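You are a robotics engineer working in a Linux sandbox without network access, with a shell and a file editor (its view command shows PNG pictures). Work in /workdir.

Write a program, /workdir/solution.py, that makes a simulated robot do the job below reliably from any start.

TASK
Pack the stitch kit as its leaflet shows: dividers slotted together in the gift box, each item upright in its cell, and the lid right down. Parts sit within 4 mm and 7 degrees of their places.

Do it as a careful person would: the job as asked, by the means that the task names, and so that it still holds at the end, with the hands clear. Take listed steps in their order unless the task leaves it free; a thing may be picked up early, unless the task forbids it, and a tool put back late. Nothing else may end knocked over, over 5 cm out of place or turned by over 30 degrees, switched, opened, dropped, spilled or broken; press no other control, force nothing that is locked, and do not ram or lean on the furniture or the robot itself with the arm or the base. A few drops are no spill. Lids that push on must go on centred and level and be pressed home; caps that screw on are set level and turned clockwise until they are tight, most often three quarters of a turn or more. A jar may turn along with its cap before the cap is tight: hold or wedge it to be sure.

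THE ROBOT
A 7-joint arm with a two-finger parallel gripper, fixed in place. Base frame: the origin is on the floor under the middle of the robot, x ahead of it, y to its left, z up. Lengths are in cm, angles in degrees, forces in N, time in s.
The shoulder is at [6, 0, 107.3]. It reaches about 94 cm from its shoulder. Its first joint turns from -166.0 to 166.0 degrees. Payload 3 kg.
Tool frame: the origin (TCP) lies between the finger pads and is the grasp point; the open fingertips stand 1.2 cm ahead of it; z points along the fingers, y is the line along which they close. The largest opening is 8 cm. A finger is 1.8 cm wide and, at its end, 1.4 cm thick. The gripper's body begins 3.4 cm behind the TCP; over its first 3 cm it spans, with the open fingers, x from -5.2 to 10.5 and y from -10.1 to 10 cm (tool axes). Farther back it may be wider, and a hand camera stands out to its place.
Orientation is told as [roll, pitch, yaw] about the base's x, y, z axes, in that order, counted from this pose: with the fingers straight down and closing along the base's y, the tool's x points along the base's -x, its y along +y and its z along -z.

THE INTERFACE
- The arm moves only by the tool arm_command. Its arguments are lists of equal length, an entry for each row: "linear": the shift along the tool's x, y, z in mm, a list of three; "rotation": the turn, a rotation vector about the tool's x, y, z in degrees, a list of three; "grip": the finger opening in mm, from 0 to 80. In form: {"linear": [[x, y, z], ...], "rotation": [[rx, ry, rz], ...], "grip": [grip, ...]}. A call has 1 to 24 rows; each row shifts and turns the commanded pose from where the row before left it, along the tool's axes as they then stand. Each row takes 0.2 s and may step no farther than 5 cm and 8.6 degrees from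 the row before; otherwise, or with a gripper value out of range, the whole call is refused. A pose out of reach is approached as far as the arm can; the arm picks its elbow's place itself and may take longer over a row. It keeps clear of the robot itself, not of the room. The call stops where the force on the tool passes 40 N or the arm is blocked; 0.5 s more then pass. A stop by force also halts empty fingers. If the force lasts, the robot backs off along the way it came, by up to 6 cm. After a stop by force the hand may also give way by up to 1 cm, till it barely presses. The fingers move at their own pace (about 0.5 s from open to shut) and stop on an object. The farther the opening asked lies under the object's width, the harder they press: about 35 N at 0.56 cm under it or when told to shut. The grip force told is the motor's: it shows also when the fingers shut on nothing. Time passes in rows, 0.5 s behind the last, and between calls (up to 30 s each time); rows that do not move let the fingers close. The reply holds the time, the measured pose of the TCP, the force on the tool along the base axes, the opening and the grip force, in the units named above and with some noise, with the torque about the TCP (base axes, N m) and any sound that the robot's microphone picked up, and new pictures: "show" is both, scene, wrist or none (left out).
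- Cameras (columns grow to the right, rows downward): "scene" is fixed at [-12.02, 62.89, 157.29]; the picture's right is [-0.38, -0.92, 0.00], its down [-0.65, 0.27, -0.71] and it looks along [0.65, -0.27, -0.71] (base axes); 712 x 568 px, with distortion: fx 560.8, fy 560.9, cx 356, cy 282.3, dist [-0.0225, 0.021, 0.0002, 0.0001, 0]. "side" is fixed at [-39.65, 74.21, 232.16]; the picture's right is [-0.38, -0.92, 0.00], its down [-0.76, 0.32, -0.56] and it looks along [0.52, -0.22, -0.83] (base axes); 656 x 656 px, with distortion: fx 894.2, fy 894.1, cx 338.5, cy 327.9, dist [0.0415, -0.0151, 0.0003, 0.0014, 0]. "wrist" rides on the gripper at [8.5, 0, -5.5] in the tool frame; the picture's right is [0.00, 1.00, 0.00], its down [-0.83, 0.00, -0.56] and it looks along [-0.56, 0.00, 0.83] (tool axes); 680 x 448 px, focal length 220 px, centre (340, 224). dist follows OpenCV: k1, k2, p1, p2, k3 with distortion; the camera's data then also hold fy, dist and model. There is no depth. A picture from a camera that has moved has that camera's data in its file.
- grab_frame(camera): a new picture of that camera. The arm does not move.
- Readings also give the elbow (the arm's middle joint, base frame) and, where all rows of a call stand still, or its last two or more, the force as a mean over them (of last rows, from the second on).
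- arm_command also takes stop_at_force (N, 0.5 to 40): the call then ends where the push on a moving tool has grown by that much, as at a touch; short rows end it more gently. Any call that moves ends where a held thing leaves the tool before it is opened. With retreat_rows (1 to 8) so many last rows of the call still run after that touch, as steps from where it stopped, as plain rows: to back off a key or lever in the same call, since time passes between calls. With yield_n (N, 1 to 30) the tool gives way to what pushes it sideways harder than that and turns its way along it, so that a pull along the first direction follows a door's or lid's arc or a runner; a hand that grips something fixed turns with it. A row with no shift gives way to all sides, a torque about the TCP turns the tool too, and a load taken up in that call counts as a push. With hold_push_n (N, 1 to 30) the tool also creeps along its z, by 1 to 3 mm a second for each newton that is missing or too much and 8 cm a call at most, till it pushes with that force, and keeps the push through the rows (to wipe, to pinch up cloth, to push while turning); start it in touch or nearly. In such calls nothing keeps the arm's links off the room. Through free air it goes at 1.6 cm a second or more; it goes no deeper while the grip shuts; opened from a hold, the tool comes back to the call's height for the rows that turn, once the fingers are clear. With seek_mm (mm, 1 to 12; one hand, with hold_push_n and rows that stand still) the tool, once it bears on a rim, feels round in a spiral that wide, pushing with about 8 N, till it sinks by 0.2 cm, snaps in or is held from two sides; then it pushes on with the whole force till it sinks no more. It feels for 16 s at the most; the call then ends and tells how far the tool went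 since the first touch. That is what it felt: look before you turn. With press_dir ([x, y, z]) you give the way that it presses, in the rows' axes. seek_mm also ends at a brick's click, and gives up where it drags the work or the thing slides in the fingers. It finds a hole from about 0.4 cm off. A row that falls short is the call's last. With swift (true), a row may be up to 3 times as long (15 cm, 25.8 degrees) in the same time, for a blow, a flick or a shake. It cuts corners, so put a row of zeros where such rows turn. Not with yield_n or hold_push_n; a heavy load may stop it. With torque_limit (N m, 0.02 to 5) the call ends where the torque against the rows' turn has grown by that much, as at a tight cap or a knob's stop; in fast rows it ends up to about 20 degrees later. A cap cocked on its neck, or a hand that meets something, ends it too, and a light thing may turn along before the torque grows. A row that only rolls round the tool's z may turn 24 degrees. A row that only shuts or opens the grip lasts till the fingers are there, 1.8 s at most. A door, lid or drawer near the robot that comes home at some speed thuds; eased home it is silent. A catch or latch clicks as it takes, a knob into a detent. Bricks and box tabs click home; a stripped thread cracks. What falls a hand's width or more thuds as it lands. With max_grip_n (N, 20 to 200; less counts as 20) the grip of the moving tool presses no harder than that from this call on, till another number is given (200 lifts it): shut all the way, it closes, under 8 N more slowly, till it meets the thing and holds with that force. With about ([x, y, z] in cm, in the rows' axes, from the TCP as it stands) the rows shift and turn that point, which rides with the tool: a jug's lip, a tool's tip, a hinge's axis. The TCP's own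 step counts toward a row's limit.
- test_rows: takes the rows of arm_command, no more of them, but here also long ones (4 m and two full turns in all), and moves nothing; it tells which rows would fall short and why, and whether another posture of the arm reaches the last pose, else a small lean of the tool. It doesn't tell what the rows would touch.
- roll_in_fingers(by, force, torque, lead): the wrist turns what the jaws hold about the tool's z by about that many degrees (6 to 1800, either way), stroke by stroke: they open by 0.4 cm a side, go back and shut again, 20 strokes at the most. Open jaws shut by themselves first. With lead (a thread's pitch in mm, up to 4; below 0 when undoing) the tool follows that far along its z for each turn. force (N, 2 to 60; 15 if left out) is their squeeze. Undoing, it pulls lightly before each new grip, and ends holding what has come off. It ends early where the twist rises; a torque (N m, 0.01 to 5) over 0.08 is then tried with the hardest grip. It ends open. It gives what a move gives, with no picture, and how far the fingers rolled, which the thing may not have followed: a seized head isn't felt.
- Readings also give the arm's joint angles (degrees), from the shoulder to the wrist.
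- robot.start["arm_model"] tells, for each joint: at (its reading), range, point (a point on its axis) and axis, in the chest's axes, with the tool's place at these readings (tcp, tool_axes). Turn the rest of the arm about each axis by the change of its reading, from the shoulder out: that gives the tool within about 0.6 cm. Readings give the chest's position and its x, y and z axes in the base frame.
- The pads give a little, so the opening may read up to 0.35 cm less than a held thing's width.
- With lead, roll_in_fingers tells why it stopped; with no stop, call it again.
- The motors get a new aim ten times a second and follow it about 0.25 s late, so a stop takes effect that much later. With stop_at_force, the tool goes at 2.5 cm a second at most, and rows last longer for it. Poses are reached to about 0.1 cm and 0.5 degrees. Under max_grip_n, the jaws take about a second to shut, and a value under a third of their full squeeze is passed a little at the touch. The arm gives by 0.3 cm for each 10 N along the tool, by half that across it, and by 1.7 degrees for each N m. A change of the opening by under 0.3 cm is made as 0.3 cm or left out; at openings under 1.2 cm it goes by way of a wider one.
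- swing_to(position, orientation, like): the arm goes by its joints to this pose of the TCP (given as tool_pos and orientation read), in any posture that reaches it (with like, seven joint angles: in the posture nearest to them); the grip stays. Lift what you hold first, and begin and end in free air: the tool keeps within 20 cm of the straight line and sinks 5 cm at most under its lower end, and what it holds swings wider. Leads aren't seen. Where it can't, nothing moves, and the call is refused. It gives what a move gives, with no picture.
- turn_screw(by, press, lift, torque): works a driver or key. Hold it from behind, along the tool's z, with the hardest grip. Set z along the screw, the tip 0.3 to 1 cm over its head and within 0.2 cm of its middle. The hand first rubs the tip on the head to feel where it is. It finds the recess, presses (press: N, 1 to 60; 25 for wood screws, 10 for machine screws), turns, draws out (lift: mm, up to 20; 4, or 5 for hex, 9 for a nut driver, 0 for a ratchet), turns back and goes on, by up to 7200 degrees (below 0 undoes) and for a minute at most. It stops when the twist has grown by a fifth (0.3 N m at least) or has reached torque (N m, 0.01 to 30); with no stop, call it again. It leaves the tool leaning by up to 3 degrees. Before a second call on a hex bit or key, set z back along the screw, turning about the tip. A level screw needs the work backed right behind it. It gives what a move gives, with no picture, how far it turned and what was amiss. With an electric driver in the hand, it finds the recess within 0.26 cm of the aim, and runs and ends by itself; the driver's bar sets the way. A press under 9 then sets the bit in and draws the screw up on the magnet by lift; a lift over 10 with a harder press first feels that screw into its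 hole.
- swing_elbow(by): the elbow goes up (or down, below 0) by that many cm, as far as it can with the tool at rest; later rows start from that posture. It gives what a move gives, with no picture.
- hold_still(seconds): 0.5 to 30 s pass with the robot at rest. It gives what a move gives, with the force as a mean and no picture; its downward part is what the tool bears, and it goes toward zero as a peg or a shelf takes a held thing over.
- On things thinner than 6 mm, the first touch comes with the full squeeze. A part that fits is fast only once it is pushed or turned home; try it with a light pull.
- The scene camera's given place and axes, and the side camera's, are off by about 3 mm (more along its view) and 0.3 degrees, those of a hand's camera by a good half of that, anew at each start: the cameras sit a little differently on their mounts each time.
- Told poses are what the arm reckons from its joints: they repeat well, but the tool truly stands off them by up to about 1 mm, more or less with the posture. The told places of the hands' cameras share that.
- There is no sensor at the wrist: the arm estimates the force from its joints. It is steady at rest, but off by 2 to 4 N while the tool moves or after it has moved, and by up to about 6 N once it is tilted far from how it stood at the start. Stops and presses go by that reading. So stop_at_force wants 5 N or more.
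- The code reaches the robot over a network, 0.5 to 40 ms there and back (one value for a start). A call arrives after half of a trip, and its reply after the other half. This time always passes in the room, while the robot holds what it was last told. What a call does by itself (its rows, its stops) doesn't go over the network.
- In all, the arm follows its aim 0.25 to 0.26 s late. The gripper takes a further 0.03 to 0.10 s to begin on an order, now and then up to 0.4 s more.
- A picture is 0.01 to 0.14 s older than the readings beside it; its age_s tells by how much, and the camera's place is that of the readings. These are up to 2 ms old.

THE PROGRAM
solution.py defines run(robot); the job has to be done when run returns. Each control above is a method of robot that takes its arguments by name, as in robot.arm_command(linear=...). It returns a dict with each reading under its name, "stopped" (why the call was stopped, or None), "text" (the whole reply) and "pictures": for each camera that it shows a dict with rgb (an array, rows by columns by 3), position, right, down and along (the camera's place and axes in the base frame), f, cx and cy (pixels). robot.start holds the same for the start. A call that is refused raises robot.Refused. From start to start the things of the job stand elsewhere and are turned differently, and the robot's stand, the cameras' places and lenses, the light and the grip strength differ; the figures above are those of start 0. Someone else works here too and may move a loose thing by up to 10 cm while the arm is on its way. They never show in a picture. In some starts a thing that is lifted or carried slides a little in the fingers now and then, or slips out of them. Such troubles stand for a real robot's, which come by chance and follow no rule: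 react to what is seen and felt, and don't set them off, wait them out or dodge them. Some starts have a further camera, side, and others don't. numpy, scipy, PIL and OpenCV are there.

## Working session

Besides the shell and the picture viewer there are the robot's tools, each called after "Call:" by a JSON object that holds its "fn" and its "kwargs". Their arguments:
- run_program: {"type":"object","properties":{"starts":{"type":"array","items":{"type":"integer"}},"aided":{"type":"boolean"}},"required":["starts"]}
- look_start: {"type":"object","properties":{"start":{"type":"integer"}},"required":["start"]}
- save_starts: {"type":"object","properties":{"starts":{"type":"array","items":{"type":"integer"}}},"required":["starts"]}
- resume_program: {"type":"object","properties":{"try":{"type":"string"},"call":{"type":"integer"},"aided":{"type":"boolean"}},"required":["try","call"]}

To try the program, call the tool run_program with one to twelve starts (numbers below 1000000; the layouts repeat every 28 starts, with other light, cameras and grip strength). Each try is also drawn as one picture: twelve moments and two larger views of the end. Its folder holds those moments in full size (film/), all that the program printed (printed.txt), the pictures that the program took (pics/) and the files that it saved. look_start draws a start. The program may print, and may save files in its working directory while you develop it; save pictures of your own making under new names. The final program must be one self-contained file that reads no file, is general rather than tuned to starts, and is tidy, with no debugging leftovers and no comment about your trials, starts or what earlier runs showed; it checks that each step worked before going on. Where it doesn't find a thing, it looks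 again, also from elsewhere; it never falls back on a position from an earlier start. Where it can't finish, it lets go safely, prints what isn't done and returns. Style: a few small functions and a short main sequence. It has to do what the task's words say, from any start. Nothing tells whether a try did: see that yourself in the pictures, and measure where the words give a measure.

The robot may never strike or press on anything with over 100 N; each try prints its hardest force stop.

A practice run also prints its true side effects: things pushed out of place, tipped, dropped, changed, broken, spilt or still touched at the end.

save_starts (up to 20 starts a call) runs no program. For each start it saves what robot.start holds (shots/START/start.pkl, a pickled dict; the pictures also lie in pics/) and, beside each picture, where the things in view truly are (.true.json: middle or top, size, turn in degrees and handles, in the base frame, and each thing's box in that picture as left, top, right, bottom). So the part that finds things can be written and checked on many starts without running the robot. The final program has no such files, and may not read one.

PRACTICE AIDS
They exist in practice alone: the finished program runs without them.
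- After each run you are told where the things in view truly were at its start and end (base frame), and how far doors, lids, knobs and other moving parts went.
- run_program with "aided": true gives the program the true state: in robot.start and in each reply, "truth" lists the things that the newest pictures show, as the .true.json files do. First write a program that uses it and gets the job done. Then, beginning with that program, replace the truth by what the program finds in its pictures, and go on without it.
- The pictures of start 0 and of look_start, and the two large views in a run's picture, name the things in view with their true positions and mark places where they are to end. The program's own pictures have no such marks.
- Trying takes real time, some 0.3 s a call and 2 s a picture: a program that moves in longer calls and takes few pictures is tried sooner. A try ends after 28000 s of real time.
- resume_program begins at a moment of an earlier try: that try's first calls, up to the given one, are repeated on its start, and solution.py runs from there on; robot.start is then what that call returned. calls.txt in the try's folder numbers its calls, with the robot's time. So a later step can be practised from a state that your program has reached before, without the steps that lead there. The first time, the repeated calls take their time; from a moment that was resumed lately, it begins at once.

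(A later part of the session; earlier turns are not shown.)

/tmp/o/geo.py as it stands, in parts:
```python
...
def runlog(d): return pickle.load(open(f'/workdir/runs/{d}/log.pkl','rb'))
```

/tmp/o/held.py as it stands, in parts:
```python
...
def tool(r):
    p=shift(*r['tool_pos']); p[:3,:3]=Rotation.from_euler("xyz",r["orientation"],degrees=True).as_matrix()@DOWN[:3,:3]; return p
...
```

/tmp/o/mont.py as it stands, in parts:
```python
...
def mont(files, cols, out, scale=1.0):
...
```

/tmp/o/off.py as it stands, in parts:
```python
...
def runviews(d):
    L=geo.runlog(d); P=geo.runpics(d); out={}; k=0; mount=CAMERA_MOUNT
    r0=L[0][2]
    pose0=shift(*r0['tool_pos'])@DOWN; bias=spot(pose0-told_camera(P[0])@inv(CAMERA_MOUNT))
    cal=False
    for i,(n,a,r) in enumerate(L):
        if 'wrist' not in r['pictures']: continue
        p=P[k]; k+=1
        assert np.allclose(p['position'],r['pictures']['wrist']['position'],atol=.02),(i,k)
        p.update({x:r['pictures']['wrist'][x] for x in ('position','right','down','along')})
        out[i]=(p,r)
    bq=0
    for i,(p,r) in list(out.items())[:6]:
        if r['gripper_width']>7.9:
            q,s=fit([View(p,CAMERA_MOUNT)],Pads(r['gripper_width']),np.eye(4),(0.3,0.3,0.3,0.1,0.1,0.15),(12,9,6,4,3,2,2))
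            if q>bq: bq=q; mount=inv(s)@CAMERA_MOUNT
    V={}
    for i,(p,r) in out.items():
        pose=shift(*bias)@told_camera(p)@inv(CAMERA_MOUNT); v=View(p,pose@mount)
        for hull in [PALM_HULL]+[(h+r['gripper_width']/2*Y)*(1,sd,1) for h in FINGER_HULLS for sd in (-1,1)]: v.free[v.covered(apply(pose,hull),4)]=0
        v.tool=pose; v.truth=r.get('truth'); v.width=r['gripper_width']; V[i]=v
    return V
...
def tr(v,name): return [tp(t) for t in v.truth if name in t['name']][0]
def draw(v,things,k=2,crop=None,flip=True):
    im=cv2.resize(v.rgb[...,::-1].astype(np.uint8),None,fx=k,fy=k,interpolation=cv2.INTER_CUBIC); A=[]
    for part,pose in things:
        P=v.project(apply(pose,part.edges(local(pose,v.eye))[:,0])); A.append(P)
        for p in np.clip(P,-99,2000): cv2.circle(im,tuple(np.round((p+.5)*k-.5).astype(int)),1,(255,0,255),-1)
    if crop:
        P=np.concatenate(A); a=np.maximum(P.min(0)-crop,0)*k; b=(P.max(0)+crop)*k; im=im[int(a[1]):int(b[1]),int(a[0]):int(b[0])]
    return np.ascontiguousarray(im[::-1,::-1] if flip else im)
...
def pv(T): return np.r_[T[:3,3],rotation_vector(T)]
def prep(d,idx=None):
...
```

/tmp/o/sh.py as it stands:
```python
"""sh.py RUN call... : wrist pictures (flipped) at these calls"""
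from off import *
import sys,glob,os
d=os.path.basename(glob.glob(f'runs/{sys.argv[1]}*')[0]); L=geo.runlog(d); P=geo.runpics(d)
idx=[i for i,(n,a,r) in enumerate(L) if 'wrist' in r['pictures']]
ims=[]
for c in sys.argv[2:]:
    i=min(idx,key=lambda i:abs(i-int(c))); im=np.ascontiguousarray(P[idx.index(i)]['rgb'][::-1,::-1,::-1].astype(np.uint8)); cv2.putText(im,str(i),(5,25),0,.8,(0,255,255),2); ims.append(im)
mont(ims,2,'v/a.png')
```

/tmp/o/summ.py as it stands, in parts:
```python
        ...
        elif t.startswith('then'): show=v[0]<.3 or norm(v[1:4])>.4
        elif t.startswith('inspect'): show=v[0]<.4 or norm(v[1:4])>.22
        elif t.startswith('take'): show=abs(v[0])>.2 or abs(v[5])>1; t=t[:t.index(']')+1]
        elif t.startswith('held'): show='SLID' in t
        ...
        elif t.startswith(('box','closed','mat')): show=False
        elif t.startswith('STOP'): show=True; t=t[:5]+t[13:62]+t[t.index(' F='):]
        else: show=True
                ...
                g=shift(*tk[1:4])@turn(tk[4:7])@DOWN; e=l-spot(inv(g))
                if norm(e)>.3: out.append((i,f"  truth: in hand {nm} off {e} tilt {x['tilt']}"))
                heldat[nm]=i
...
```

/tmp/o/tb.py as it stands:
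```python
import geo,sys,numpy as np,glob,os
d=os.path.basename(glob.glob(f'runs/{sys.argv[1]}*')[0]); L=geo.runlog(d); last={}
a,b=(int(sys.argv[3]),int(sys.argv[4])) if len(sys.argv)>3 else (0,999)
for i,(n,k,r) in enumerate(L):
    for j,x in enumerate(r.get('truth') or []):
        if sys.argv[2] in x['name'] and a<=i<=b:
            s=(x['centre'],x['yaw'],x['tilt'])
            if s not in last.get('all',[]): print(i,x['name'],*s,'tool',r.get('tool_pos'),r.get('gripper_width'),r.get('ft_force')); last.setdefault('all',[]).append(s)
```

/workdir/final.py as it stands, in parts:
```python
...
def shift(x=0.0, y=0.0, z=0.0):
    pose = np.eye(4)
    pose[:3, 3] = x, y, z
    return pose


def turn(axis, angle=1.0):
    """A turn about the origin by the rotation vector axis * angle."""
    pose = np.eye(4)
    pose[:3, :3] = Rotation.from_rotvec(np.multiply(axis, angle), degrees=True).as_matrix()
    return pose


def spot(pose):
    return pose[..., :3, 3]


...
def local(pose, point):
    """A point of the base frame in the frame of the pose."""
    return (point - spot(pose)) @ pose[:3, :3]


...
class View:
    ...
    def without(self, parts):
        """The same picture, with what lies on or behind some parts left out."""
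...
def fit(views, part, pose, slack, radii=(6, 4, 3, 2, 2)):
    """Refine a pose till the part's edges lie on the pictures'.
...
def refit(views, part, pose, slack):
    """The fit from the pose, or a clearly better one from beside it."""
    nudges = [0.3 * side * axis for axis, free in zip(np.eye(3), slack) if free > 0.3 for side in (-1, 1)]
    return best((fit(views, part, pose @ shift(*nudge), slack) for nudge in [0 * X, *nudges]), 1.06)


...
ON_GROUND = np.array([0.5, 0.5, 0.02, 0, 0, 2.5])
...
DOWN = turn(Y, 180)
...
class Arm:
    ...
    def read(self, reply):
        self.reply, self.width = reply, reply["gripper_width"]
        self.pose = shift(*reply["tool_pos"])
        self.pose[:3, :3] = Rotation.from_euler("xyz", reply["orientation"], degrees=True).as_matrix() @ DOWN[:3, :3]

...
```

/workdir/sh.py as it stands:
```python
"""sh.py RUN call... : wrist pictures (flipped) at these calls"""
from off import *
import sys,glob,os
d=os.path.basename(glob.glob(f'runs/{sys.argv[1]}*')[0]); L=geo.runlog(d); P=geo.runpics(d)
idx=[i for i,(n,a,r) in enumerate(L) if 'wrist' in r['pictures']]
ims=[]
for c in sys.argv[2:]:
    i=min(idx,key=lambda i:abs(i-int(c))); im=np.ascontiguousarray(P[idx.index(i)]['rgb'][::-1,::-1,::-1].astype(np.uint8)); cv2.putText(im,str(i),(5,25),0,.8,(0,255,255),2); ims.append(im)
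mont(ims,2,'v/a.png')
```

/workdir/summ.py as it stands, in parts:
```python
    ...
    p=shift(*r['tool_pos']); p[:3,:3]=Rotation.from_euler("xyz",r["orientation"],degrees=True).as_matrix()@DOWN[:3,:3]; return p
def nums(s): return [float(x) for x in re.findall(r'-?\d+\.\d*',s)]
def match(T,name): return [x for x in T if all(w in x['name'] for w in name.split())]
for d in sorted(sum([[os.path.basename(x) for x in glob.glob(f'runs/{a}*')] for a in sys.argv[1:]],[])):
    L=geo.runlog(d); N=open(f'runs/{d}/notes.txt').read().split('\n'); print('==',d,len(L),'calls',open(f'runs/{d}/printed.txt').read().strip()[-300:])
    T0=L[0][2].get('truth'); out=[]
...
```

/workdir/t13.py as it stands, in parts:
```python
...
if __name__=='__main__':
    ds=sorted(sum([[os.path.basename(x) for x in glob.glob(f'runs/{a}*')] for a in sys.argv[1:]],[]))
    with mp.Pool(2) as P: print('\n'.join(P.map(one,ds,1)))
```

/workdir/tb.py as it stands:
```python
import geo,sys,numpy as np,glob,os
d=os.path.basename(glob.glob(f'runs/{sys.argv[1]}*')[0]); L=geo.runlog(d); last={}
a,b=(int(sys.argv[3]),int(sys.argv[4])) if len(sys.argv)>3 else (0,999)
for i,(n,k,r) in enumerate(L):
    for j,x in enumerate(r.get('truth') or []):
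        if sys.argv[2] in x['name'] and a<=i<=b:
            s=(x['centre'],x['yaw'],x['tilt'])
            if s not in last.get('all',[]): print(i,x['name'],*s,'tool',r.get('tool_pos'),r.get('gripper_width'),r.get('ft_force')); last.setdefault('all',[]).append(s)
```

Call:
{"fn": "run_program", "kwargs": {"starts": [0,1,4,6,8,12], "aided": true}}

```text
start 0: the program ran to its end; ended at 520 s after 228 calls; force stops 0; side effects: none; picture: runs/012_start0/film.png
truly, at the start (base frame, cm): teal gift box middle [63.3, 42.1, 77.2], turned -45.0 degrees; long divider middle [53.7, 32.5, 76.4], turned -45.0 degrees; short divider middle [69.3, 23.3, 76.4], turned 45.0 degrees; short divider middle [73.0, 19.6, 76.4], turned 45.0 degrees; short divider middle [76.7, 16.0, 76.4], turned 45.0 degrees; short divider middle [80.3, 12.3, 76.4], turned 45.0 degrees; red thread spool middle [63.7, 30.3, 76.8], turned 31.0 degrees; yellow thread spool middle [46.0, 72.6, 76.8], turned 8.0 degrees; green thread spool middle [26.0, 54.6, 76.8], turned 156.0 degrees; blue thread spool middle [58.1, 33.6, 76.8], turned -69.0 degrees; purple thread spool middle [29.0, 63.5, 76.8], turned -6.0 degrees; black thread spool middle [37.0, 69.2, 76.8], turned 80.0 degrees; pink bead pot middle [49.4, 68.2, 76.7], turned 0.0 degrees; brass thimble middle [33.8, 45.8, 76.0], turned 31.0 degrees; orange tape measure middle [56.2, 66.8, 75.7], turned -137.0 degrees; silver pin tin middle [52.9, 61.5, 75.7], turned 139.0 degrees
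truly, at the end (base frame, cm): teal gift box middle [63.3, 41.9, 77.2], turned -45.0 degrees; long divider middle [63.3, 42.0, 76.8], turned -46.0 degrees; short divider middle [58.9, 46.6, 76.8], turned 44.0 degrees; short divider middle [67.9, 37.4, 76.8], turned 44.0 degrees; short divider middle [64.8, 40.4, 76.8], turned 44.0 degrees; short divider middle [61.8, 43.5, 76.8], turned 44.0 degrees; red thread spool middle [59.3, 50.0, 77.2], turned 31.0 degrees; yellow thread spool middle [62.2, 46.8, 77.2], turned -8.0 degrees; green thread spool middle [65.3, 43.9, 77.2], turned 126.0 degrees; blue thread spool middle [68.4, 40.9, 77.2], turned -53.0 degrees; purple thread spool middle [71.4, 37.7, 77.2], turned -36.0 degrees; black thread spool middle [67.4, 33.9, 77.2], turned 65.0 degrees; pink bead pot middle [55.2, 46.0, 77.1], turned -15.0 degrees; brass thimble middle [61.4, 40.0, 76.4], turned 17.0 degrees; orange tape measure middle [64.4, 36.9, 76.1], turned -152.0 degrees; silver pin tin middle [58.3, 43.0, 76.1], turned 123.0 degrees
Not done: the lid cannot be taken.

start 1: the program ran to its end; ended at 490 s after 216 calls; force stops 0; side effects: none; picture: runs/012_start1/film.png
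truly, at the start (base frame, cm): teal gift box middle [49.1, 42.1, 77.2], turned -45.0 degrees; long divider middle [39.6, 32.5, 76.4], turned -45.0 degrees; short divider middle [55.2, 23.3, 76.4], turned 45.0 degrees; short divider middle [58.8, 19.7, 76.4], turned 45.0 degrees; short divider middle [62.5, 16.0, 76.4], turned 45.0 degrees; short divider middle [66.2, 12.3, 76.4], turned 45.0 degrees; red thread spool middle [20.8, 69.9, 76.8], turned -65.0 degrees; yellow thread spool middle [35.6, 30.9, 76.8], turned 26.0 degrees; green thread spool middle [15.6, 60.1, 76.8], turned -59.0 degrees; blue thread spool middle [46.1, 31.5, 76.8], turned -85.0 degrees; purple thread spool middle [21.4, 61.4, 76.8], turned 11.0 degrees; black thread spool middle [31.7, 54.5, 76.8], turned -54.0 degrees; pink bead pot middle [25.2, 73.0, 76.7], turned -85.0 degrees; brass thimble middle [27.4, 52.4, 76.0], turned 157.0 degrees; orange tape measure middle [29.0, 34.8, 75.4], turned 14.0 degrees; silver pin tin middle [36.5, 74.8, 75.7], turned 103.0 degrees
truly, at the end (base frame, cm): teal gift box middle [49.6, 41.7, 77.2], turned -45.0 degrees; long divider middle [49.7, 41.6, 76.8], turned -46.0 degrees; short divider middle [48.2, 43.1, 76.8], turned 45.0 degrees; short divider middle [54.2, 37.1, 76.8], turned 43.0 degrees; short divider middle [51.1, 40.1, 76.8], turned 44.0 degrees; short divider middle [45.1, 46.2, 76.8], turned 45.0 degrees; red thread spool middle [45.5, 49.7, 77.2], turned -96.0 degrees; yellow thread spool middle [48.6, 46.5, 77.2], turned 25.0 degrees; green thread spool middle [51.6, 43.6, 77.2], turned -89.0 degrees; blue thread spool middle [54.6, 40.6, 77.2], turned -85.0 degrees; purple thread spool middle [57.7, 37.5, 77.2], turned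 -19.0 degrees; black thread spool middle [53.8, 33.5, 77.2], turned -70.0 degrees; pink bead pot middle [41.6, 45.9, 77.1], turned -115.0 degrees; brass thimble middle [47.7, 39.7, 76.4], turned 126.0 degrees; orange tape measure middle [50.7, 36.6, 76.1], turned 2.0 degrees; silver pin tin middle [44.5, 42.8, 76.1], turned 73.0 degrees
The kit is packed.

start 4: the program ran to its end; ended at 310 s after 130 calls; force stops 0; side effects: none; picture: runs/012_start4/film.png
truly, at the start (base frame, cm): teal gift box middle [63.3, 27.9, 77.2], turned -45.0 degrees; long divider middle [53.7, 18.4, 76.4], turned -45.0 degrees; short divider middle [69.3, 9.2, 76.4], turned 45.0 degrees; short divider middle [73.0, 5.5, 76.4], turned 45.0 degrees; short divider middle [76.7, 1.8, 76.4], turned 45.0 degrees; short divider middle [80.3, -1.9, 76.4], turned 45.0 degrees; red thread spool middle [56.9, 60.3, 75.4], turned -43.0 degrees; yellow thread spool middle [40.2, 55.6, 76.8], turned -72.0 degrees; green thread spool middle [58.8, 48.8, 76.8], turned 157.0 degrees; blue thread spool middle [68.4, 13.3, 76.8], turned 147.0 degrees; purple thread spool middle [26.9, 45.4, 76.8], turned -139.0 degrees; black thread spool middle [43.4, 51.5, 76.8], turned -7.0 degrees; pink bead pot middle [48.4, 55.4, 76.7], turned -14.0 degrees; brass thimble middle [46.6, 32.4, 76.0], turned -32.0 degrees; orange tape measure middle [41.5, 40.5, 75.7], turned -160.0 degrees; silver pin tin middle [32.7, 46.7, 75.7], turned -172.0 degrees
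truly, at the end (base frame, cm): teal gift box middle [63.3, 27.9, 77.2], turned -45.0 degrees; long divider middle [62.0, 26.5, 75.4], turned -45.0 degrees; short divider middle [58.8, 32.4, 77.1], turned 45.0 degrees; short divider middle [64.8, 26.3, 77.1], turned 45.0 degrees; short divider middle [61.8, 29.3, 77.1], turned 44.0 degrees; short divider middle [67.8, 23.4, 77.1], turned 45.0 degrees; red thread spool middle [57.0, 60.2, 75.4], turned -43.0 degrees; yellow thread spool middle [62.3, 32.8, 77.2], turned -86.0 degrees; green thread spool middle [65.3, 29.7, 77.2], turned 157.0 degrees; blue thread spool middle [68.3, 26.8, 77.2], turned -152.0 degrees; purple thread spool middle [71.4, 23.7, 77.2], turned -153.0 degrees; black thread spool middle [43.4, 51.5, 76.8], turned -7.0 degrees; pink bead pot middle [48.4, 55.4, 76.7], turned -14.0 degrees; brass thimble middle [46.6, 32.4, 76.0], turned -32.0 degrees; orange tape measure middle [41.5, 40.5, 75.7], turned -160.0 degrees; silver pin tin middle [32.7, 46.7, 75.7], turned -172.0 degrees
Not done: there is no room to put the red spool down.

start 6: the program ran to its end; ended at 572 s after 241 calls; force stops 0; side effects: none; picture: runs/012_start6/film.png
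truly, at the start (base frame, cm): teal gift box middle [56.2, 49.1, 77.2], turned -45.0 degrees; long divider middle [46.7, 39.6, 76.4], turned -45.0 degrees; short divider middle [62.2, 30.4, 76.4], turned 45.0 degrees; short divider middle [65.9, 26.7, 76.4], turned 45.0 degrees; short divider middle [69.6, 23.1, 76.4], turned 45.0 degrees; short divider middle [73.3, 19.4, 76.4], turned 45.0 degrees; red thread spool middle [34.2, 79.1, 76.8], turned 126.0 degrees; yellow thread spool middle [34.0, 70.4, 76.8], turned -104.0 degrees; green thread spool middle [41.2, 81.2, 76.8], turned 92.0 degrees; blue thread spool middle [43.6, 50.4, 76.8], turned -43.0 degrees; purple thread spool middle [46.2, 45.0, 76.8], turned 22.0 degrees; black thread spool middle [31.6, 57.8, 76.8], turned -169.0 degrees; pink bead pot middle [38.0, 53.2, 76.7], turned -159.0 degrees; brass thimble middle [48.9, 31.8, 76.0], turned 136.0 degrees; orange tape measure middle [29.9, 51.4, 75.7], turned 1.0 degrees; silver pin tin middle [16.9, 61.3, 75.5], turned -136.0 degrees
truly, at the end (base frame, cm): teal gift box middle [56.1, 49.1, 77.2], turned -44.0 degrees; long divider middle [56.1, 49.1, 76.8], turned -44.0 degrees; short divider middle [57.7, 47.5, 76.8], turned 46.0 degrees; short divider middle [51.5, 53.6, 76.8], turned 45.0 degrees; short divider middle [54.6, 50.5, 76.8], turned 46.0 degrees; short divider middle [60.8, 44.6, 76.8], turned 46.0 degrees; red thread spool middle [51.9, 57.0, 77.2], turned 96.0 degrees; yellow thread spool middle [55.0, 53.9, 77.2], turned -115.0 degrees; green thread spool middle [58.1, 51.1, 77.2], turned -11.0 degrees; blue thread spool middle [61.2, 48.0, 77.2], turned -41.0 degrees; purple thread spool middle [64.2, 45.0, 77.2],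 turned 23.0 degrees; black thread spool middle [60.5, 41.0, 77.2], turned 176.0 degrees; pink bead pot middle [48.2, 52.9, 77.1], turned -174.0 degrees; brass thimble middle [54.2, 47.1, 76.4], turned 152.0 degrees; orange tape measure middle [57.3, 44.1, 76.1], turned -13.0 degrees; silver pin tin middle [51.2, 49.9, 76.1], turned 43.0 degrees
The kit is packed.

start 8: the program ran to its end; ended at 383 s after 162 calls; force stops 0; side effects: none; picture: runs/012_start8/film.png
truly, at the start (base frame, cm): teal gift box middle [49.1, 42.1, 77.2], turned -45.0 degrees; long divider middle [39.6, 32.5, 76.4], turned -45.0 degrees; short divider middle [55.2, 23.3, 76.4], turned 45.0 degrees; short divider middle [58.8, 19.7, 76.4], turned 45.0 degrees; short divider middle [62.5, 16.0, 76.4], turned 45.0 degrees; short divider middle [66.2, 12.3, 76.4], turned 45.0 degrees; red thread spool middle [27.3, 63.8, 76.8], turned -46.0 degrees; yellow thread spool middle [19.4, 63.6, 76.8], turned 75.0 degrees; green thread spool middle [18.7, 47.9, 76.8], turned 75.0 degrees; blue thread spool middle [24.5, 68.9, 76.8], turned 19.0 degrees; purple thread spool middle [9.6, 63.6, 75.4], turned 42.0 degrees; black thread spool middle [42.2, 64.8, 76.8], turned 40.0 degrees; pink bead pot middle [42.8, 75.6, 75.5], turned -44.0 degrees; brass thimble middle [54.4, 29.4, 76.0], turned -106.0 degrees; orange tape measure middle [13.6, 54.9, 75.7], turned 1.0 degrees; silver pin tin middle [34.1, 66.5, 75.7], turned -175.0 degrees
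truly, at the end (base frame, cm): teal gift box middle [49.2, 42.0, 77.2], turned -45.0 degrees; long divider middle [49.2, 42.0, 76.8], turned -45.0 degrees; short divider middle [47.7, 43.5, 76.8], turned 45.0 degrees; short divider middle [53.8, 37.5, 76.8], turned 45.0 degrees; short divider middle [50.8, 40.5, 76.8], turned 45.0 degrees; short divider middle [44.6, 46.6, 76.8], turned 45.0 degrees; red thread spool middle [45.1, 50.1, 77.2], turned -76.0 degrees; yellow thread spool middle [48.1, 47.0, 77.2], turned 45.0 degrees; green thread spool middle [51.1, 43.8, 77.2], turned 45.0 degrees; blue thread spool middle [54.2, 41.0, 77.2], turned -11.0 degrees; purple thread spool middle [57.4, 37.8, 77.2], turned 14.0 degrees; black thread spool middle [42.2, 64.8, 76.8], turned 40.0 degrees; pink bead pot middle [42.8, 75.6, 75.5], turned -44.0 degrees; brass thimble middle [54.4, 29.4, 76.0], turned -106.0 degrees; orange tape measure middle [50.3, 37.0, 76.1], turned -29.0 degrees; silver pin tin middle [44.2, 43.1, 76.1], turned 170.0 degrees
Not done: the fingers cannot get at the thimble.

start 12: the program ran to its end; ended at 464 s after 197 calls; force stops 0; side effects: none; picture: runs/012_start12/film.png
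truly, at the start (base frame, cm): teal gift box middle [66.8, 38.5, 77.2], turned -45.0 degrees; long divider middle [57.0, 28.5, 76.4], turned -44.0 degrees; short divider middle [72.7, 19.5, 76.4], turned 46.0 degrees; short divider middle [76.4, 15.9, 76.4], turned 46.0 degrees; short divider middle [80.1, 12.2, 76.4], turned 46.0 degrees; short divider middle [83.8, 8.6, 76.4], turned 46.0 degrees; red thread spool middle [66.4, 27.3, 76.8], turned 126.0 degrees; yellow thread spool middle [40.3, 56.5, 76.8], turned 172.0 degrees; green thread spool middle [59.4, 58.5, 76.8], turned 85.0 degrees; blue thread spool middle [47.1, 45.4, 76.8], turned 72.0 degrees; purple thread spool middle [28.5, 53.7, 76.8], turned -141.0 degrees; black thread spool middle [51.0, 67.8, 76.8], turned 164.0 degrees; pink bead pot middle [36.3, 63.0, 76.7], turned -9.0 degrees; brass thimble middle [53.7, 51.2, 76.0], turned -139.0 degrees; orange tape measure middle [43.5, 49.9, 75.7], turned 107.0 degrees; silver pin tin middle [39.2, 43.0, 75.7], turned -159.0 degrees
truly, at the end (base frame, cm): teal gift box middle [66.9, 38.6, 77.2], turned -46.0 degrees; long divider middle [67.0, 38.6, 76.8], turned -46.0 degrees; short divider middle [62.4, 43.2, 76.8], turned 44.0 degrees; short divider middle [71.6, 34.0, 76.8], turned 45.0 degrees; short divider middle [65.4, 40.1, 76.8], turned 45.0 degrees; short divider middle [68.4, 37.0, 76.8], turned 45.0 degrees; red thread spool middle [62.8, 46.8, 77.2], turned 142.0 degrees; yellow thread spool middle [65.9, 43.6, 77.2], turned 157.0 degrees; green thread spool middle [68.8, 40.6, 77.2], turned 85.0 degrees; blue thread spool middle [71.9, 37.5, 77.2], turned 73.0 degrees; purple thread spool middle [74.9, 34.4, 77.2], turned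 -171.0 degrees; black thread spool middle [71.0, 30.5, 77.2], turned 148.0 degrees; pink bead pot middle [59.0, 42.9, 77.1], turned -24.0 degrees; brass thimble middle [64.9, 36.7, 76.4], turned -140.0 degrees; orange tape measure middle [68.0, 33.6, 76.1], turned 91.0 degrees; silver pin tin middle [61.9, 39.6, 76.1], turned -173.0 degrees
Not done: the lid is out of reach.
```

```bash
cd /workdir && python3 - <<'E'
s=open('summ.py').read()
s=s.replace("elif t.startswith('STOP'): show=True;","elif t.startswith('STOP'): show=not any(q.startswith(f'[{i}] slot') for q in N);")
s=s.replace("if norm(e)>.3: out","if norm(e)>.35 and r['gripper_width']>.1: out")
s=s.replace("elif t.startswith('inspect'): show=v[0]<.4","elif t.startswith('inspect'): show=v[0]<.35")
open('summ.py','w').write(s)
E
python3 summ.py 012_ | cut -c1-170
```

```text
== 012_start0 229 calls Not done: the lid cannot be taken.
 [107] plan yellow spool 4.00
 [108] plan yellow spool 4.00
 [110] take yellow spool 0.02 [ 0 0. 2.4 2.09 -15.91 14.9 ]
 [140] plan tape measure 4.00
 [141] plan tape measure 4.00
 [143] take tape measure 0.04 [ 0 0. 1.35 2.09 -15.91 14.9 ]
 [162] plan bead pot 2.00
 [163] plan bead pot 2.00
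 [165] take bead pot 0.01 [ 0 0. 2.35 1.05 -7.95 14.98]
 [195] inspect white tin 0.88 [-0.15 -0.33 0 0. 0 0. ]
 [197] STOP in row 10: the force on the tool changed by as mu F=[1.1, -0.7, 0.8] z=[57.96, 42.87, 79.91]
 [199] nudged [ 0.34 0.12 0 ] [-1.2, -2.9, 6.7] [58.44, 43.08, 79.9]
 [201] lid plan 0 -28
 [202] lid plan 0 -28
 [204] STOP in row 11: the force on the tool changed by as mu F=[1.3, 0.0, -0.4] z=[86.64, 28.05, 79.22]
 [204] take lid 0.95 [ 0 0. 1.45 0 0 0 ]
 [206] lid plan 0 -28
 [207] lid plan -8 -24
 [210] STOP in row 12: the force on the tool changed by as mu F=[3.7, -0.6, 1.3] z=[86.93, 28.29, 79.13]
 [210] take lid 0.87 [ 0 0. 1.45 12.56 0 179.56]
 [212] lid plan -8 -24
 [213] lid plan -8 -28
 [215] STOP in row 13: the force on the tool changed by as mu F=[0.0, -3.3, 0.7] z=[87.1, 28.24, 79.24]
 [215] take lid 0.98 [ 0 0. 1.45 12.56 0 179.56]
 [217] lid plan -8 -28
 [218] follow lid 0.80 [-0.11 -0.43 -0.01 0 0 -0.12]
 [218] lid plan -8 -28
 [220] STOP in row 11: the force on the tool changed by as mu F=[2.5, -0.7, 0.4] z=[87.32, 28.41, 79.31]
 [220] take lid 1.07 [ 0 0. 1.45 12.56 0 179.56]
 [222] lid plan -8 -28
 [223] lid plan -8 -28
 [225] STOP in row 13: the force on the tool changed by as mu F=[0.1, -1.0, 1.0] z=[87.6, 28.6, 79.28]
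 [225] take lid 1.05 [ 0 0. 1.45 12.56 0 179.56]
== 012_start1 217 calls The kit is packed.
 [9] found tape measure 0.68 [ -9.08 -19.4 -3.99] 29.56 ERR 0.1 truetilt 26
 [33]   truth: teal gift box moved [ 0.3 -0.4  0. ] tilt 0 yaw -45.0
 [35] follow gift box 0.77 [ 0.51 0 0.01 0 0 0.07]
 [35] then 0.77 [ 0.51 0 0.01 0 0 0.07]
 [129] plan pin tin 2.00
 [130] plan pin tin 2.00
 [132] take pin tin -0.05 [ 0 0. 1.35 2.09 -7.82 29.95]
 [140] plan tape measure 13.00
 [141] plan tape measure 13.00
 [195] inspect white tin 0.79 [ 0.09 0.44 0.01 0 0 0 ]
 [197] STOP in row 10: the force on the tool changed by as mu F=[-0.2, 0.7, 2.9] z=[45.28, 43.22, 79.95]
 [199] nudged [-0.37 -0.25 0 ] [1.9, 1.4, 7.0] [44.9, 43.0, 79.97]
 [201] lid plan 0 0
 [202] lid plan 0 0
 [208] held lid 0.42 0.50 [-0.14 0.08 0.18 0.85 -0.8 0.34] SLID
 [211] STOP in row 8: the force on the tool changed by as muc F=[-0.8, 0.3, 2.0] z=[49.69, 41.53, 81.24]
 [211] lid 0.47 [ 0.03 0 -0.17 -0.45 -0.6 0.1 ]
 [212] STOP in row 4: the force on the tool changed by as muc F=[-1.8, -0.5, 6.2] z=[49.69, 41.55, 81.24]
 [215] lid on 0.82 [ 0.11 -0.06 -0.05 -0.32 -0.01 -0.49]
== 012_start12 198 calls Not done: the lid is out of reach.
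 [98] plan green spool 2.00
 [100] take green spool -0.03 [ 0 0. 2.4 0 -8. 0 ]
 [174] plan black spool 2.00
 [175] plan black spool 2.00
 [177] take black spool 0.02 [ 0 0. 2.4 1.05 -7.95 14.98]
== 012_start4 131 calls Not done: there is no room to put the red spool down.Traceback (most recent call last):
  File "/workdir/summ.py", line 28, in <module>
    elif t.startswith('plan'): show=v[0]>1
                                    ~^^^
IndexError: list index out of range
```

```bash
cd /workdir && sed -i "s/elif t.startswith('plan'): show=v\[0\]>1/elif t.startswith('plan'): show=not v or v[0]>5/; s/elif t.startswith('take'): show=abs(v\[0\])>.2 or abs(v\[5\])>1;/elif t.startswith('take'): show=abs(v[0])>.2 or abs(v[5])>17;/" summ.py; python3 summ.py 012_start{4,6,8} | cut -c1-170
```

```text
== 012_start4 131 calls Not done: there is no room to put the red spool down.
 [9] found red spool 0.67 [-27.36 18.45 -4.25] 90.00 ERR 0.2 truetilt 90
 [9] found white tin 0.65 [ 2.71 -19.19 -3.93] 29.30
 [33] STOP in row 7: the force on the tool changed by as muc F=[-1.2, -0.7, -0.7] z=[63.8, 31.28, 79.49]
 [34] slot 0.43 [-0.02 0 -0.23 0 -0.6 0.21]
 [47] STOP in row 11: the force on the tool changed by as mu F=[-0.8, -0.8, 0.0] z=[66.78, 28.24, 78.32]
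 [48] slot 0.45 [-0.08 0.04 -0.25 0 0 -0.17]
 [61] STOP in row 10: the force on the tool changed by as mu F=[-0.9, -1.0, 0.3] z=[56.93, 30.55, 78.56]
 [62] slot 0.59 [-0.04 -0.01 -0.39 0 -0.1 0.15]
 [75] STOP in row 11: the force on the tool changed by as mu F=[-0.5, -1.1, 0.1] z=[69.76, 25.27, 78.35]
 [76] slot 0.53 [-0.09 0.05 -0.33 -0.1 0.4 -0.06]
 [123] plan red spool 76
 [125] plan red spool 76
== 012_start6 242 calls The kit is packed.
 [10] found white tin 0.69 [-27.25 -19.13 -4. ] 30.64
 [10] found pin tin 0.58 [-36.49 -19.18 -4.2 ] 30.11 ERR 0.2 truetilt 29
 [60] slot 0.41 [-0.09 -0.02 -0.21 0 0.5 0.16]
 [98] plan green spool 21.50
 [100] plan green spool 21.50
 [106] put down green spool 0.09 [ 41.72 63.01 76.88 0 0. -44.55]
 [120] follow yellow spool 0.01 [-0.3 0.05 0 0. 0 0. ]
 [120] then 0.75 [ 4.99 -6.64 0.06 0 0 -90.02]
 [120]   truth: yellow thread spool moved [ 8.2 -1.2  0. ] tilt 0 yaw -100.0
 [142] plan pin tin 13.00
 [143] plan pin tin 13.00
 [150] held pin tin 0.27 0.77 [ 0.39 0.02 0.04 -0.1 -4.48 0.04] SLID
 [155] inspect pin tin 0.75 [ 0.11 -0.22 -0.01 0 0. 0 ]
 [199] plan white tin 13.00
 [200] plan white tin 13.00
 [210] inspect white tin 0.83 [-0.49 -0.91 -0.01 0 0. 0 ]
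 [212] STOP in row 10: the force on the tool changed by as mu F=[-0.3, -0.2, -0.1] z=[49.62, 49.67, 79.94]
 [214] nudged [0.99 0.3 0 ] [-2.5, 0.3, 5.5] [50.75, 50.06, 79.9]
 [216] lid plan 0 -12
 [217] lid plan 0 -12
 [219] take lid 0.27 [ 0 0. 1.45 0 0 0 ]
 [223] held lid 0.14 0.38 [ 0.51 0.14 -0.59 3.25 -5.55 -0.39] SLID
 [226] STOP in row 5: the force on the tool changed by as muc F=[-0.4, 0.7, -1.8] z=[55.79, 49.29, 83.32]
 [226] lid 1.42 [ 0.15 -0.07 -1.11 -0.03 -0.55 -0.06]
 [228] held lid 0.16 0.30 [-0.23 0.17 0.38 0.92 -3.07 2.68] SLID
 [231] STOP in row 4: the force on the tool changed by as muc F=[-0.9, 1.9, -1.1] z=[55.94, 48.85, 83.56]
 [231] lid 2.04 [ 0.27 -0.09 -1.72 -0.32 0.29 -0.07]
 [233] held lid 0.18 0.66 [-0.03 -0.23 -0.11 -0.89 -0.73 -2.34] SLID
 [236] STOP in row 9: the force on the tool changed by as muc F=[-0.2, -0.2, 1.2] z=[56.29, 49.08, 81.93]
 [236] lid 0.31 [-0.03 0.24 -0.03 -0.19 -0.18 -0.32]
 [237] STOP in row 5: the force on the tool changed by as muc F=[-1.6, 0.8, 0.0] z=[56.32, 49.08, 81.92]
 [240] lid on 0.65 [ 0 0.38 0 -0.25 -0.05 0.35]
== 012_start8 163 calls Not done: the fingers cannot get at the thimble.
 [9] found purple spool 0.74 [-43.31 -12.69 -4.32] 90.00 ERR 0.3 truetilt 90
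 [9] found bead pot 0.74 [-28.24 19.24 -4.04] 90.00 ERR 0.1 truetilt 90
 [74] plan purple spool 26.00
 [75] plan purple spool 26.00
 [77] take purple spool -0.04 [ -0.33 0 1.12 0 -42. 0 ]
 [81] STOP in row 9: the force on the tool changed by as muc F=[1.1, 0.8, 0.0] z=[33.32, 54.38, 78.08]
 [81] put down purple spool 0.16 [33.38 54.48 76.98 -3.32 5.38 63.26]
 [84] follow purple spool 0.72 [-0.37 -0.18 -0.01 0 0 0 ]
 [161] follow thimble 0.17 [-0.11 -0.07 0 0. 0 0. ]
 [161] then 0.29 [ 5.04 3.37 1.68 -52.77 4.82 126.54]
```

```bash
cd /workdir && python3 tb.py 012_start4 long | cut -c1-150; sed -n '/^\[1[0-9]\] take/,/^\[3[8-9]\]/p' runs/012_start4/notes.txt | cut -c1-150 | grep -v -e STOP -e then; grep -h 'found lid\|^.[0-9]*. box' runs/012_start{0,12}/notes.txt | cut -c1-200; python3 sh.py 012_start4 17 22 28 30
```

```text
0 long divider [53.7, 18.4, 76.4] -45.0 0 tool [29.13, 47.78, 110.93] 7.99 [0.0, 0.0, 0.0]
15 long divider [53.7, 18.4, 79.9] -45.0 0 tool [53.75, 18.25, 81.13] 0.24 [-0.4, -1.7, -0.8]
16 long divider [63.5, 27.8, 82.1] -23.0 0 tool [63.57, 27.67, 83.35] 0.24 [-0.5, -1.5, 1.0]
17 long divider [63.2, 27.9, 79.3] -23.0 0 tool [63.34, 27.78, 80.58] 0.24 [-0.5, -1.4, 0.1]
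18 long divider [63.3, 27.9, 79.3] -45.0 0 tool [63.32, 27.76, 80.57] 0.24 [-0.5, -0.9, -1.5]
19 long divider [63.3, 27.9, 79.1] -45.0 0 tool [63.33, 27.77, 80.41] 0.24 [-0.8, -1.1, -0.5]
20 long divider [63.3, 27.8, 76.8] -45.0 0 tool [63.35, 27.69, 78.06] 0.24 [-0.7, -0.1, 0.2]
31 long divider [63.4, 27.9, 76.8] -45.0 0 tool [63.63, 31.24, 81.66] 0.24 [-1.3, -0.6, -0.3]
32 long divider [63.4, 27.9, 76.8] -46.0 0 tool [63.72, 31.28, 81.44] 0.24 [-1.1, -0.5, 0.2]
33 long divider [62.0, 26.6, 75.4] -45.0 90 tool [63.8, 31.28, 79.49] 0.24 [-1.2, -0.7, -0.7]
46 long divider [62.0, 26.5, 75.4] -45.0 90 tool [66.7, 28.15, 81.45] 0.24 [-0.9, -0.5, -1.0]
[13] take long divider -0.06 [ 0.   0.   1.3  0.  -0.   0. ] [  53.74   18.3    77.71  -69.05 -166.23    0.  ]
[14] closed 0.24
[16] follow gift box 0.79 [-0.02 -0.02 -0.03 -0.   -0.   -0.07]
[18] follow gift box 0.75 [ 0.    0.01 -0.    0.   -0.   -0.02]
[20] slot 0.21 [-0.03 -0.07 -0.01  0.1   0.1   0.07]
[23] follow gift box 0.80 [-0.02  0.02  0.   -0.    0.    0.05]
[23] inspect long divider 0.37 [ 0.03 -0.05 -0.05  0.21 -0.12 -0.14]
[24] follow short divider 0.62 [ 0.05  0.07 -0.    0.    0.   -0.02]
[26] take short divider -0.02 [ 2.6  0.   1.3  0.  -0.   0. ] [  78.53    3.65   77.78   68.71 -166.37    0.  ]
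[27] closed 0.24
[29] follow gift box 0.84 [-0.01  0.   -0.02 -0.   -0.   -0.06]
[31] follow gift box 0.70 [ 0.05  0.07  0.02 -0.   -0.   -0.24]
[34] slot 0.43 [-0.02 -0.   -0.23  0.   -0.6   0.21]
[37] follow gift box 0.80 [-0.05 -0.17  0.02  0.   -0.    0.23]
[37] inspect short divider 0.44 [-0.06 -0.17  0.   -0.13  0.08  0.28]
[38] follow short divider 0.60 [ 0.05  0.07 -0.    0.    0.    0.15]
[9] box [ 63.35  42.05  79.52  -0.    -0.   -45.17] mat [ 0.02 -1.52 -4.6   0.   -0.    0.05] [40. 17.] leaflet [-10.35  22.08  -5.8    0.    -0.    -4.84] [1.   1.04 1.22]
[9] found lid 0.88 [26.5   6.97 -2.62] 0.00
[9] box [ 66.77  38.39  79.51  -0.    -0.   -44.98] mat [-0.01 -2.07 -4.6  -0.    0.    0.58] [40. 17.] leaflet [-2.8  21.37 -5.8  -0.    0.    5.78] [1.   1.06 1.2 ]
[9] found lid 0.75 [26.36  6.72 -2.66] 0.00
```

View /workdir/v/a.png

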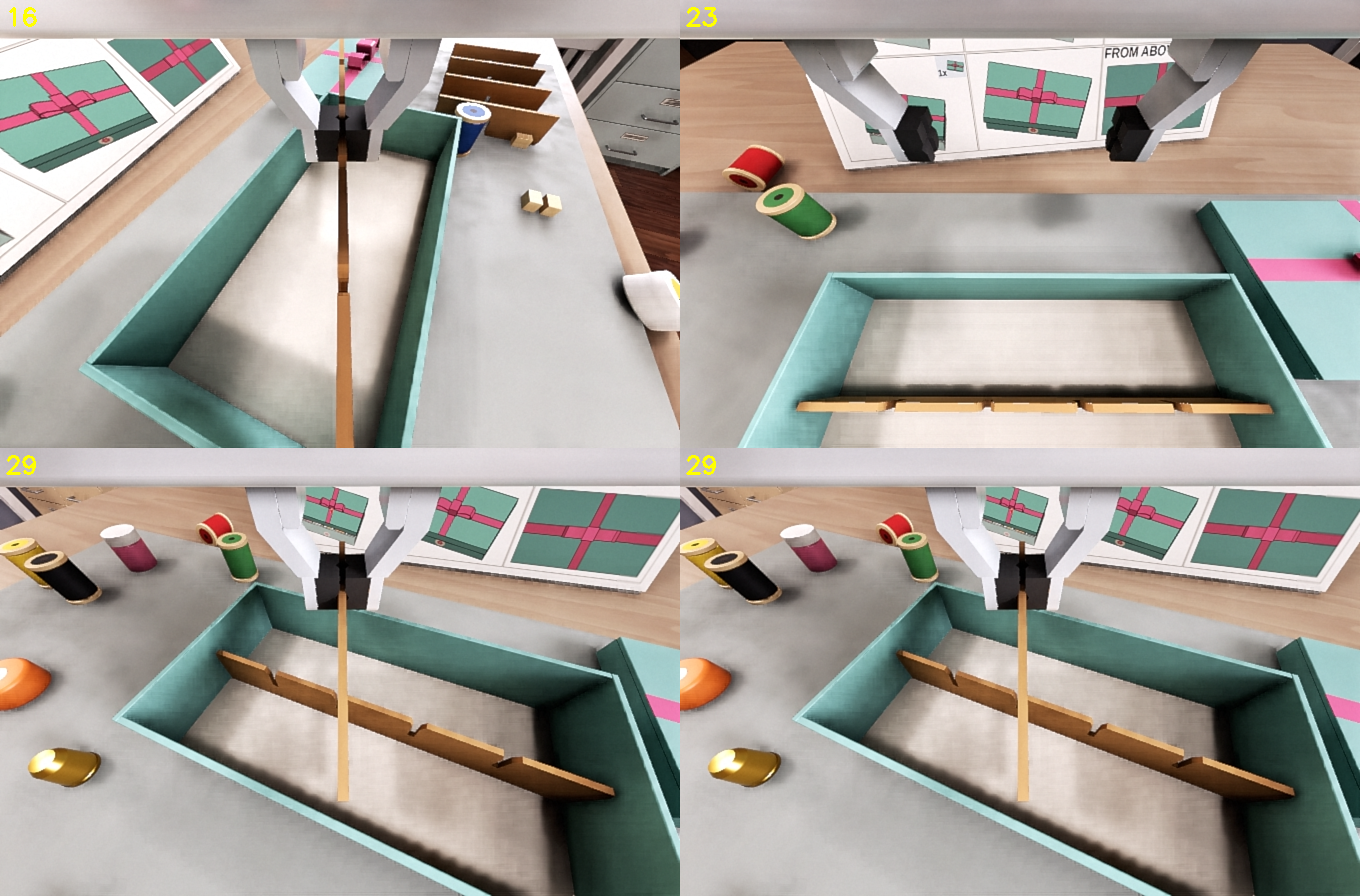

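```bash
cd /workdir && export OMP_NUM_THREADS=1 OPENBLAS_NUM_THREADS=1 && cat > t14.py <<'E'
"""alignment of first short and long divider"""
from off import *
import re,glob,os
def nums(s): return [float(x) for x in re.findall(r'-?\d+\.\d*',s)]
ims=[]
for d in sorted(sum([[os.path.basename(x) for x in glob.glob(f'runs/{a}*')] for a in sys.argv[1:]],[])):
    V,T,views,b=prep(d); N=open(f'runs/{d}/notes.txt').read().split('\n'); L=geo.runlog(d)
    tks=[q for q in N if 'take short' in q]; tk=nums(tks[0]); c0=int(tks[0][1:tks[0].index(']')]); g=shift(*tk[1:4])@turn(tk[4:7])@DOWN
    c=[k for k in V if k>c0][1]; v=V[c]; lo,sh=b.dividers[:2]
    s,bp=refit([v],b.box,tr(v,'box')@shift(z=2.3),ON_GROUND); b.box.pose=bp; sh.pose=v.tool@inv(g)
    s1,lp=fit([v.without([b.box,sh])],lo,bp@lo.seat,(.2,.2,.02,0,0,1))
    s2,sp=fit([v],sh,sh.pose,(.3,.05,.05,0,.5,.5),(9,6,4,3,2,2))
    slot=[q for q in N if ' slot ' in q][1]; 
    print(d,c,f"{s1:.2f} long",pv(inv(bp@lo.seat)@lp)[[0,1,5]],f"{s2:.2f} inhand",pv(inv(sh.pose)@sp)[[0,1,2,4,5]],'short in long',local(lp,spot(sp))[:2]+[2.15,0],'box',local(bp,spot(sp))[:2]+[2.15,0],'then',(np.array(L[c+2][2]['tool_pos'])-L[c][2]['tool_pos'])@bp[:3,:2],slot[5:15])
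    if d in('012_start4','012_start1'): ims.append(draw(v,[(lo,lp),(sh,sp)],2)[100:800,200:1200])
if ims: mont(ims,1,'v/a.png')
E
python3 t14.py 011_ 012_
```

```text
011_start2 30 0.25 long [-0.03  0.05  0.  ] 0.52 inhand [0.08 0.02 0.03 0.22 0.03] short in long [ 0.04 -0.1 ] box [ 0.01 -0.05] then [-0.04 -0.03] slot 0.19 
011_start3 30 0.32 long [0.09 0.04 0.24] 0.53 inhand [ 0.   -0.    0.06  0.28 -0.1 ] short in long [-0.1  -0.08] box [-0.01 -0.05] then [-0.04 -0.04] slot 0.21 
011_start4 30 0.32 long [0.02 0.1  0.04] 0.52 inhand [ 0.05 -0.02  0.03  0.23 -0.  ] short in long [-0.02 -0.18] box [ 0.   -0.08] then [-0.02  0.08] slot 0.30 
011_start5 30 0.33 long [-0.04 -0.02 -0.39] 0.41 inhand [-0.05 -0.01  0.   -0.04  0.25] short in long [ 0.04 -0.01] box [ 0.   -0.02] then [ 0.06 -0.06] slot 0.18 
012_start0 30 0.27 long [-0.    0.03 -0.39] 0.51 inhand [-0.04  0.03  0.01 -0.03 -0.07] short in long [ 0.01 -0.13] box [ 0.01 -0.08] then [-0.13  0.01] slot 0.20 
012_start1 30 0.25 long [ 0.01 -0.06 -0.13] 0.40 inhand [ 0.05 -0.01  0.01  0.05 -0.19] short in long [0.08 0.01] box [ 0.09 -0.04] then [-0.04  0.01] slot 0.25 
012_start12 31 0.36 long [ 0.03  0.03 -0.03] 0.53 inhand [-0.05 -0.   -0.03 -0.16  0.01] short in long [ 0.02 -0.02] box [0.05 0.01] then [-0.06  0.11] slot 0.22 
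012_start4 31 0.32 long [ 0.04 -0.03  0.06] 0.44 inhand [-0.05  0.02 -0.01 -0.09 -0.08] short in long [-0.1  -0.11] box [-0.06 -0.14] then [0.09 0.15] slot 0.43 
012_start6 32 0.29 long [-0.03  0.   -0.04] 0.47 inhand [-0.04  0.02 -0.   -0.01  0.11] short in long [ 0.07 -0.04] box [ 0.04 -0.04] then [-0.03 -0.01] slot 0.34 
012_start8 30 0.31 long [-0.05  0.08 -0.11] 0.51 inhand [ 0.03  0.03  0.01  0.27 -0.17] short in long [ 0.16 -0.15] box [ 0.11 -0.06] then [-0.01  0.05] slot 0.32 
```

View /workdir/v/a.png

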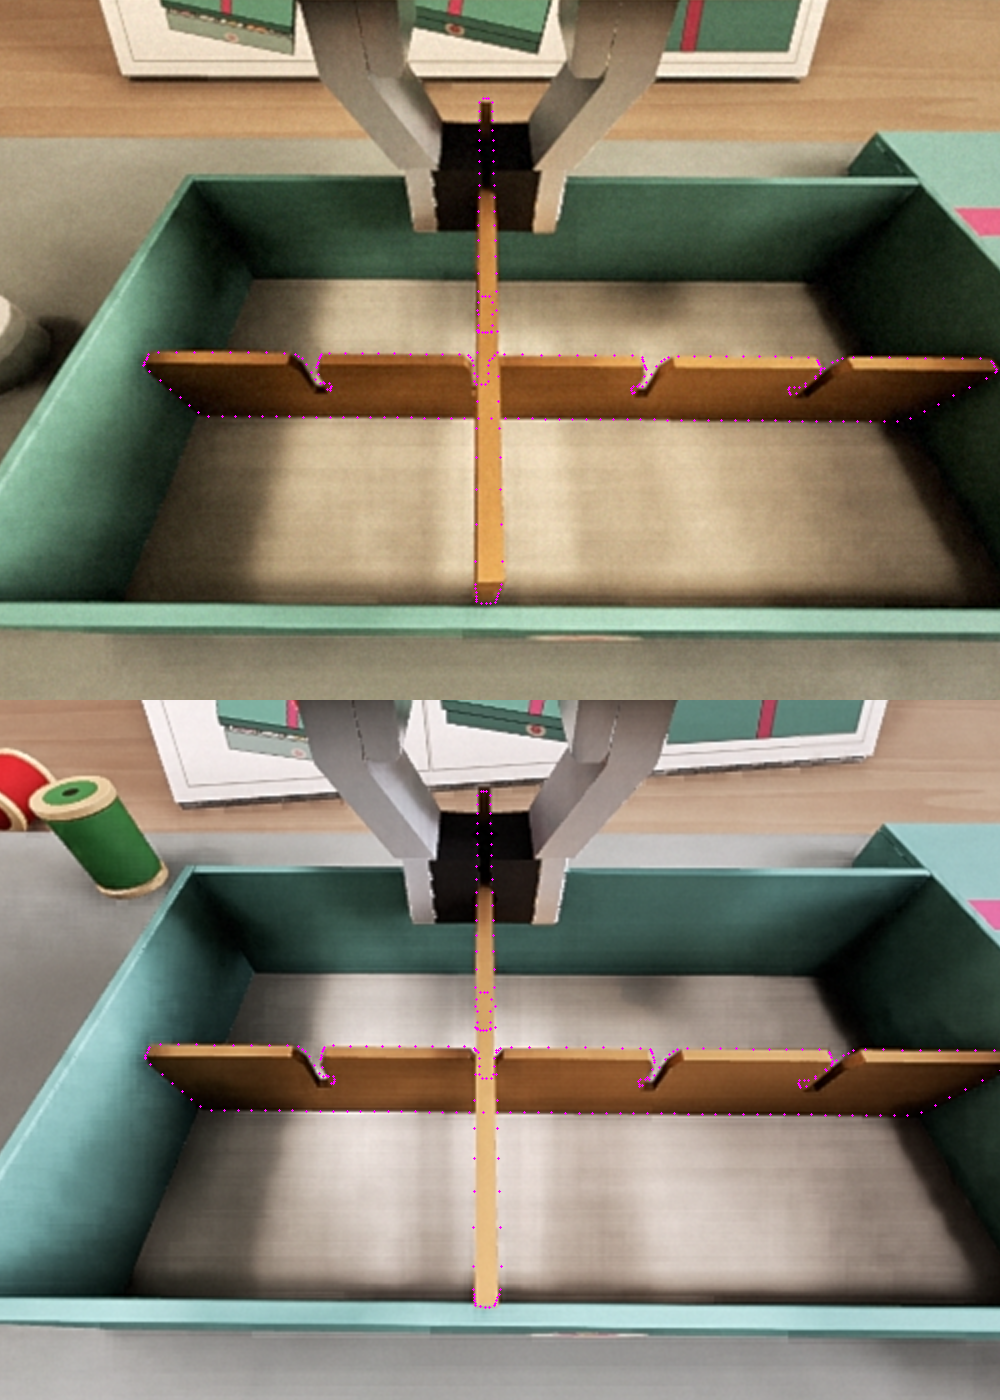

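```bash
cd /workdir && sed -n 30,36p runs/012_start4/calls.txt | cut -c1-420; cat > xp.sh <<'E'
#!/bin/bash
# xp.sh file : solution.py = sources + experiment (which defines run) + logging
cd /workdir; cat src/*.py > final.py; cat final.py $1 dev_tail.py > solution.py
E
chmod +x xp.sh; python3 - <<'E'
import geo
L=geo.runlog('012_start4')
for i in (31,32,33): print(i,L[i][1]['linear'][:2],L[i][1]['rotation'][:1],len(L[i][1]['linear']),L[i][2]['text'][:600].replace('\n',' | '))
E
```

```text
30 98.1 s arm_command
31 99.6 s arm_command
32 101.2 s arm_command
33 103.2 s arm_command
34 105.2 s arm_command
35 106.9 s arm_command
36 108.0 s arm_command
31 [[0.6389271919675821, -3.2869954513670763, -1.386790131618909e-06], [0.21414347622638275, -3.341662703735153, 2.98774693874293e-07]] [[3.10335359562133e-05, -1.5031539286373506e-05, 7.333333333287557]] 5 t: 99.6 | tool_pos: [63.63, 31.24, 81.66] | orientation: [0.0, 0.2, 45.1] | ft_force: [-1.3, -0.6, -0.3] | mean force: [-1.34, -0.59, -0.4] | moment: [0.21, 0.02, -0.17] | gripper_width: 0.24 | finger_force: 20.2 | joint angles: [34.1, 38.7, -6.1, 102.2, 5.9, 39.5, -20.3] | elbow: [28.09, 14.01, 126.81] | joints allow a turn about the tool's z of: [160.0, -220.0] | chest position: [0.03, -0.01, 107.3] | chest axes: [[1.0, 0.0, 0.0], [0.0, 1.0, 0.0], [0.0, 0.0, 1.0]]
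32 [[-1.1859160578012506, -0.71861592317358, 2.1314757746696955], [0.0, 0.0, 0.0]] [[-0.09627056221476746, -0.13901377791417127, 0.5085685884205636]] 3 t: 101.2 | tool_pos: [63.72, 31.28, 81.44] | orientation: [0.0, 0.2, 44.6] | ft_force: [-1.1, -0.5, 0.2] | mean force: [-1.17, -0.46, 0.4] | moment: [0.12, -0.02, -0.05] | gripper_width: 0.24 | finger_force: 19.5 | joint angles: [34.1, 39.1, -6.1, 101.9, 6.0, 39.5, -19.9] | elbow: [28.2, 14.0, 126.71] | joints allow a turn about the tool's z of: [160.0, -220.0] | chest position: [0.03, -0.01, 107.3] | chest axes: [[1.0, 0.0, 0.0], [0.0, 1.0, 0.0], [0.0, 0.0, 1.0]]
33 [[-0.028572642218307465, -0.0893111655269152, 3.9771625845939695], [-0.027026927448048355, -0.08931106579520787, 3.9771733911389617]] [[9.793958193937822e-06, -0.022240988956563606, -0.001195621053025731]] 11 t: 103.2 | tool_pos: [63.8, 31.28, 79.49] | orientation: [0.0, 0.1, 44.6] | ft_force: [-1.2, -0.7, -0.7] | moment: [0.12, -0.2, 0.05] | gripper_width: 0.24 | finger_force: 19.5 | joint angles: [33.7, 41.4, -5.7, 101.2, 6.1, 37.9, -20.0] | elbow: [29.0, 14.4, 125.61] | joints allow a turn about the tool's z of: [160.0, -220.0] | chest position: [0.03, -0.01, 107.3] | chest axes: [[1.0, 0.0, 0.0], [0.0, 1.0, 0.0], [0.0, 0.0, 1.0]] | stopped in row 7: the force on the tool changed by as much as was asked; the commanded pose now lies on the row's line, as far along as the tool got
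```

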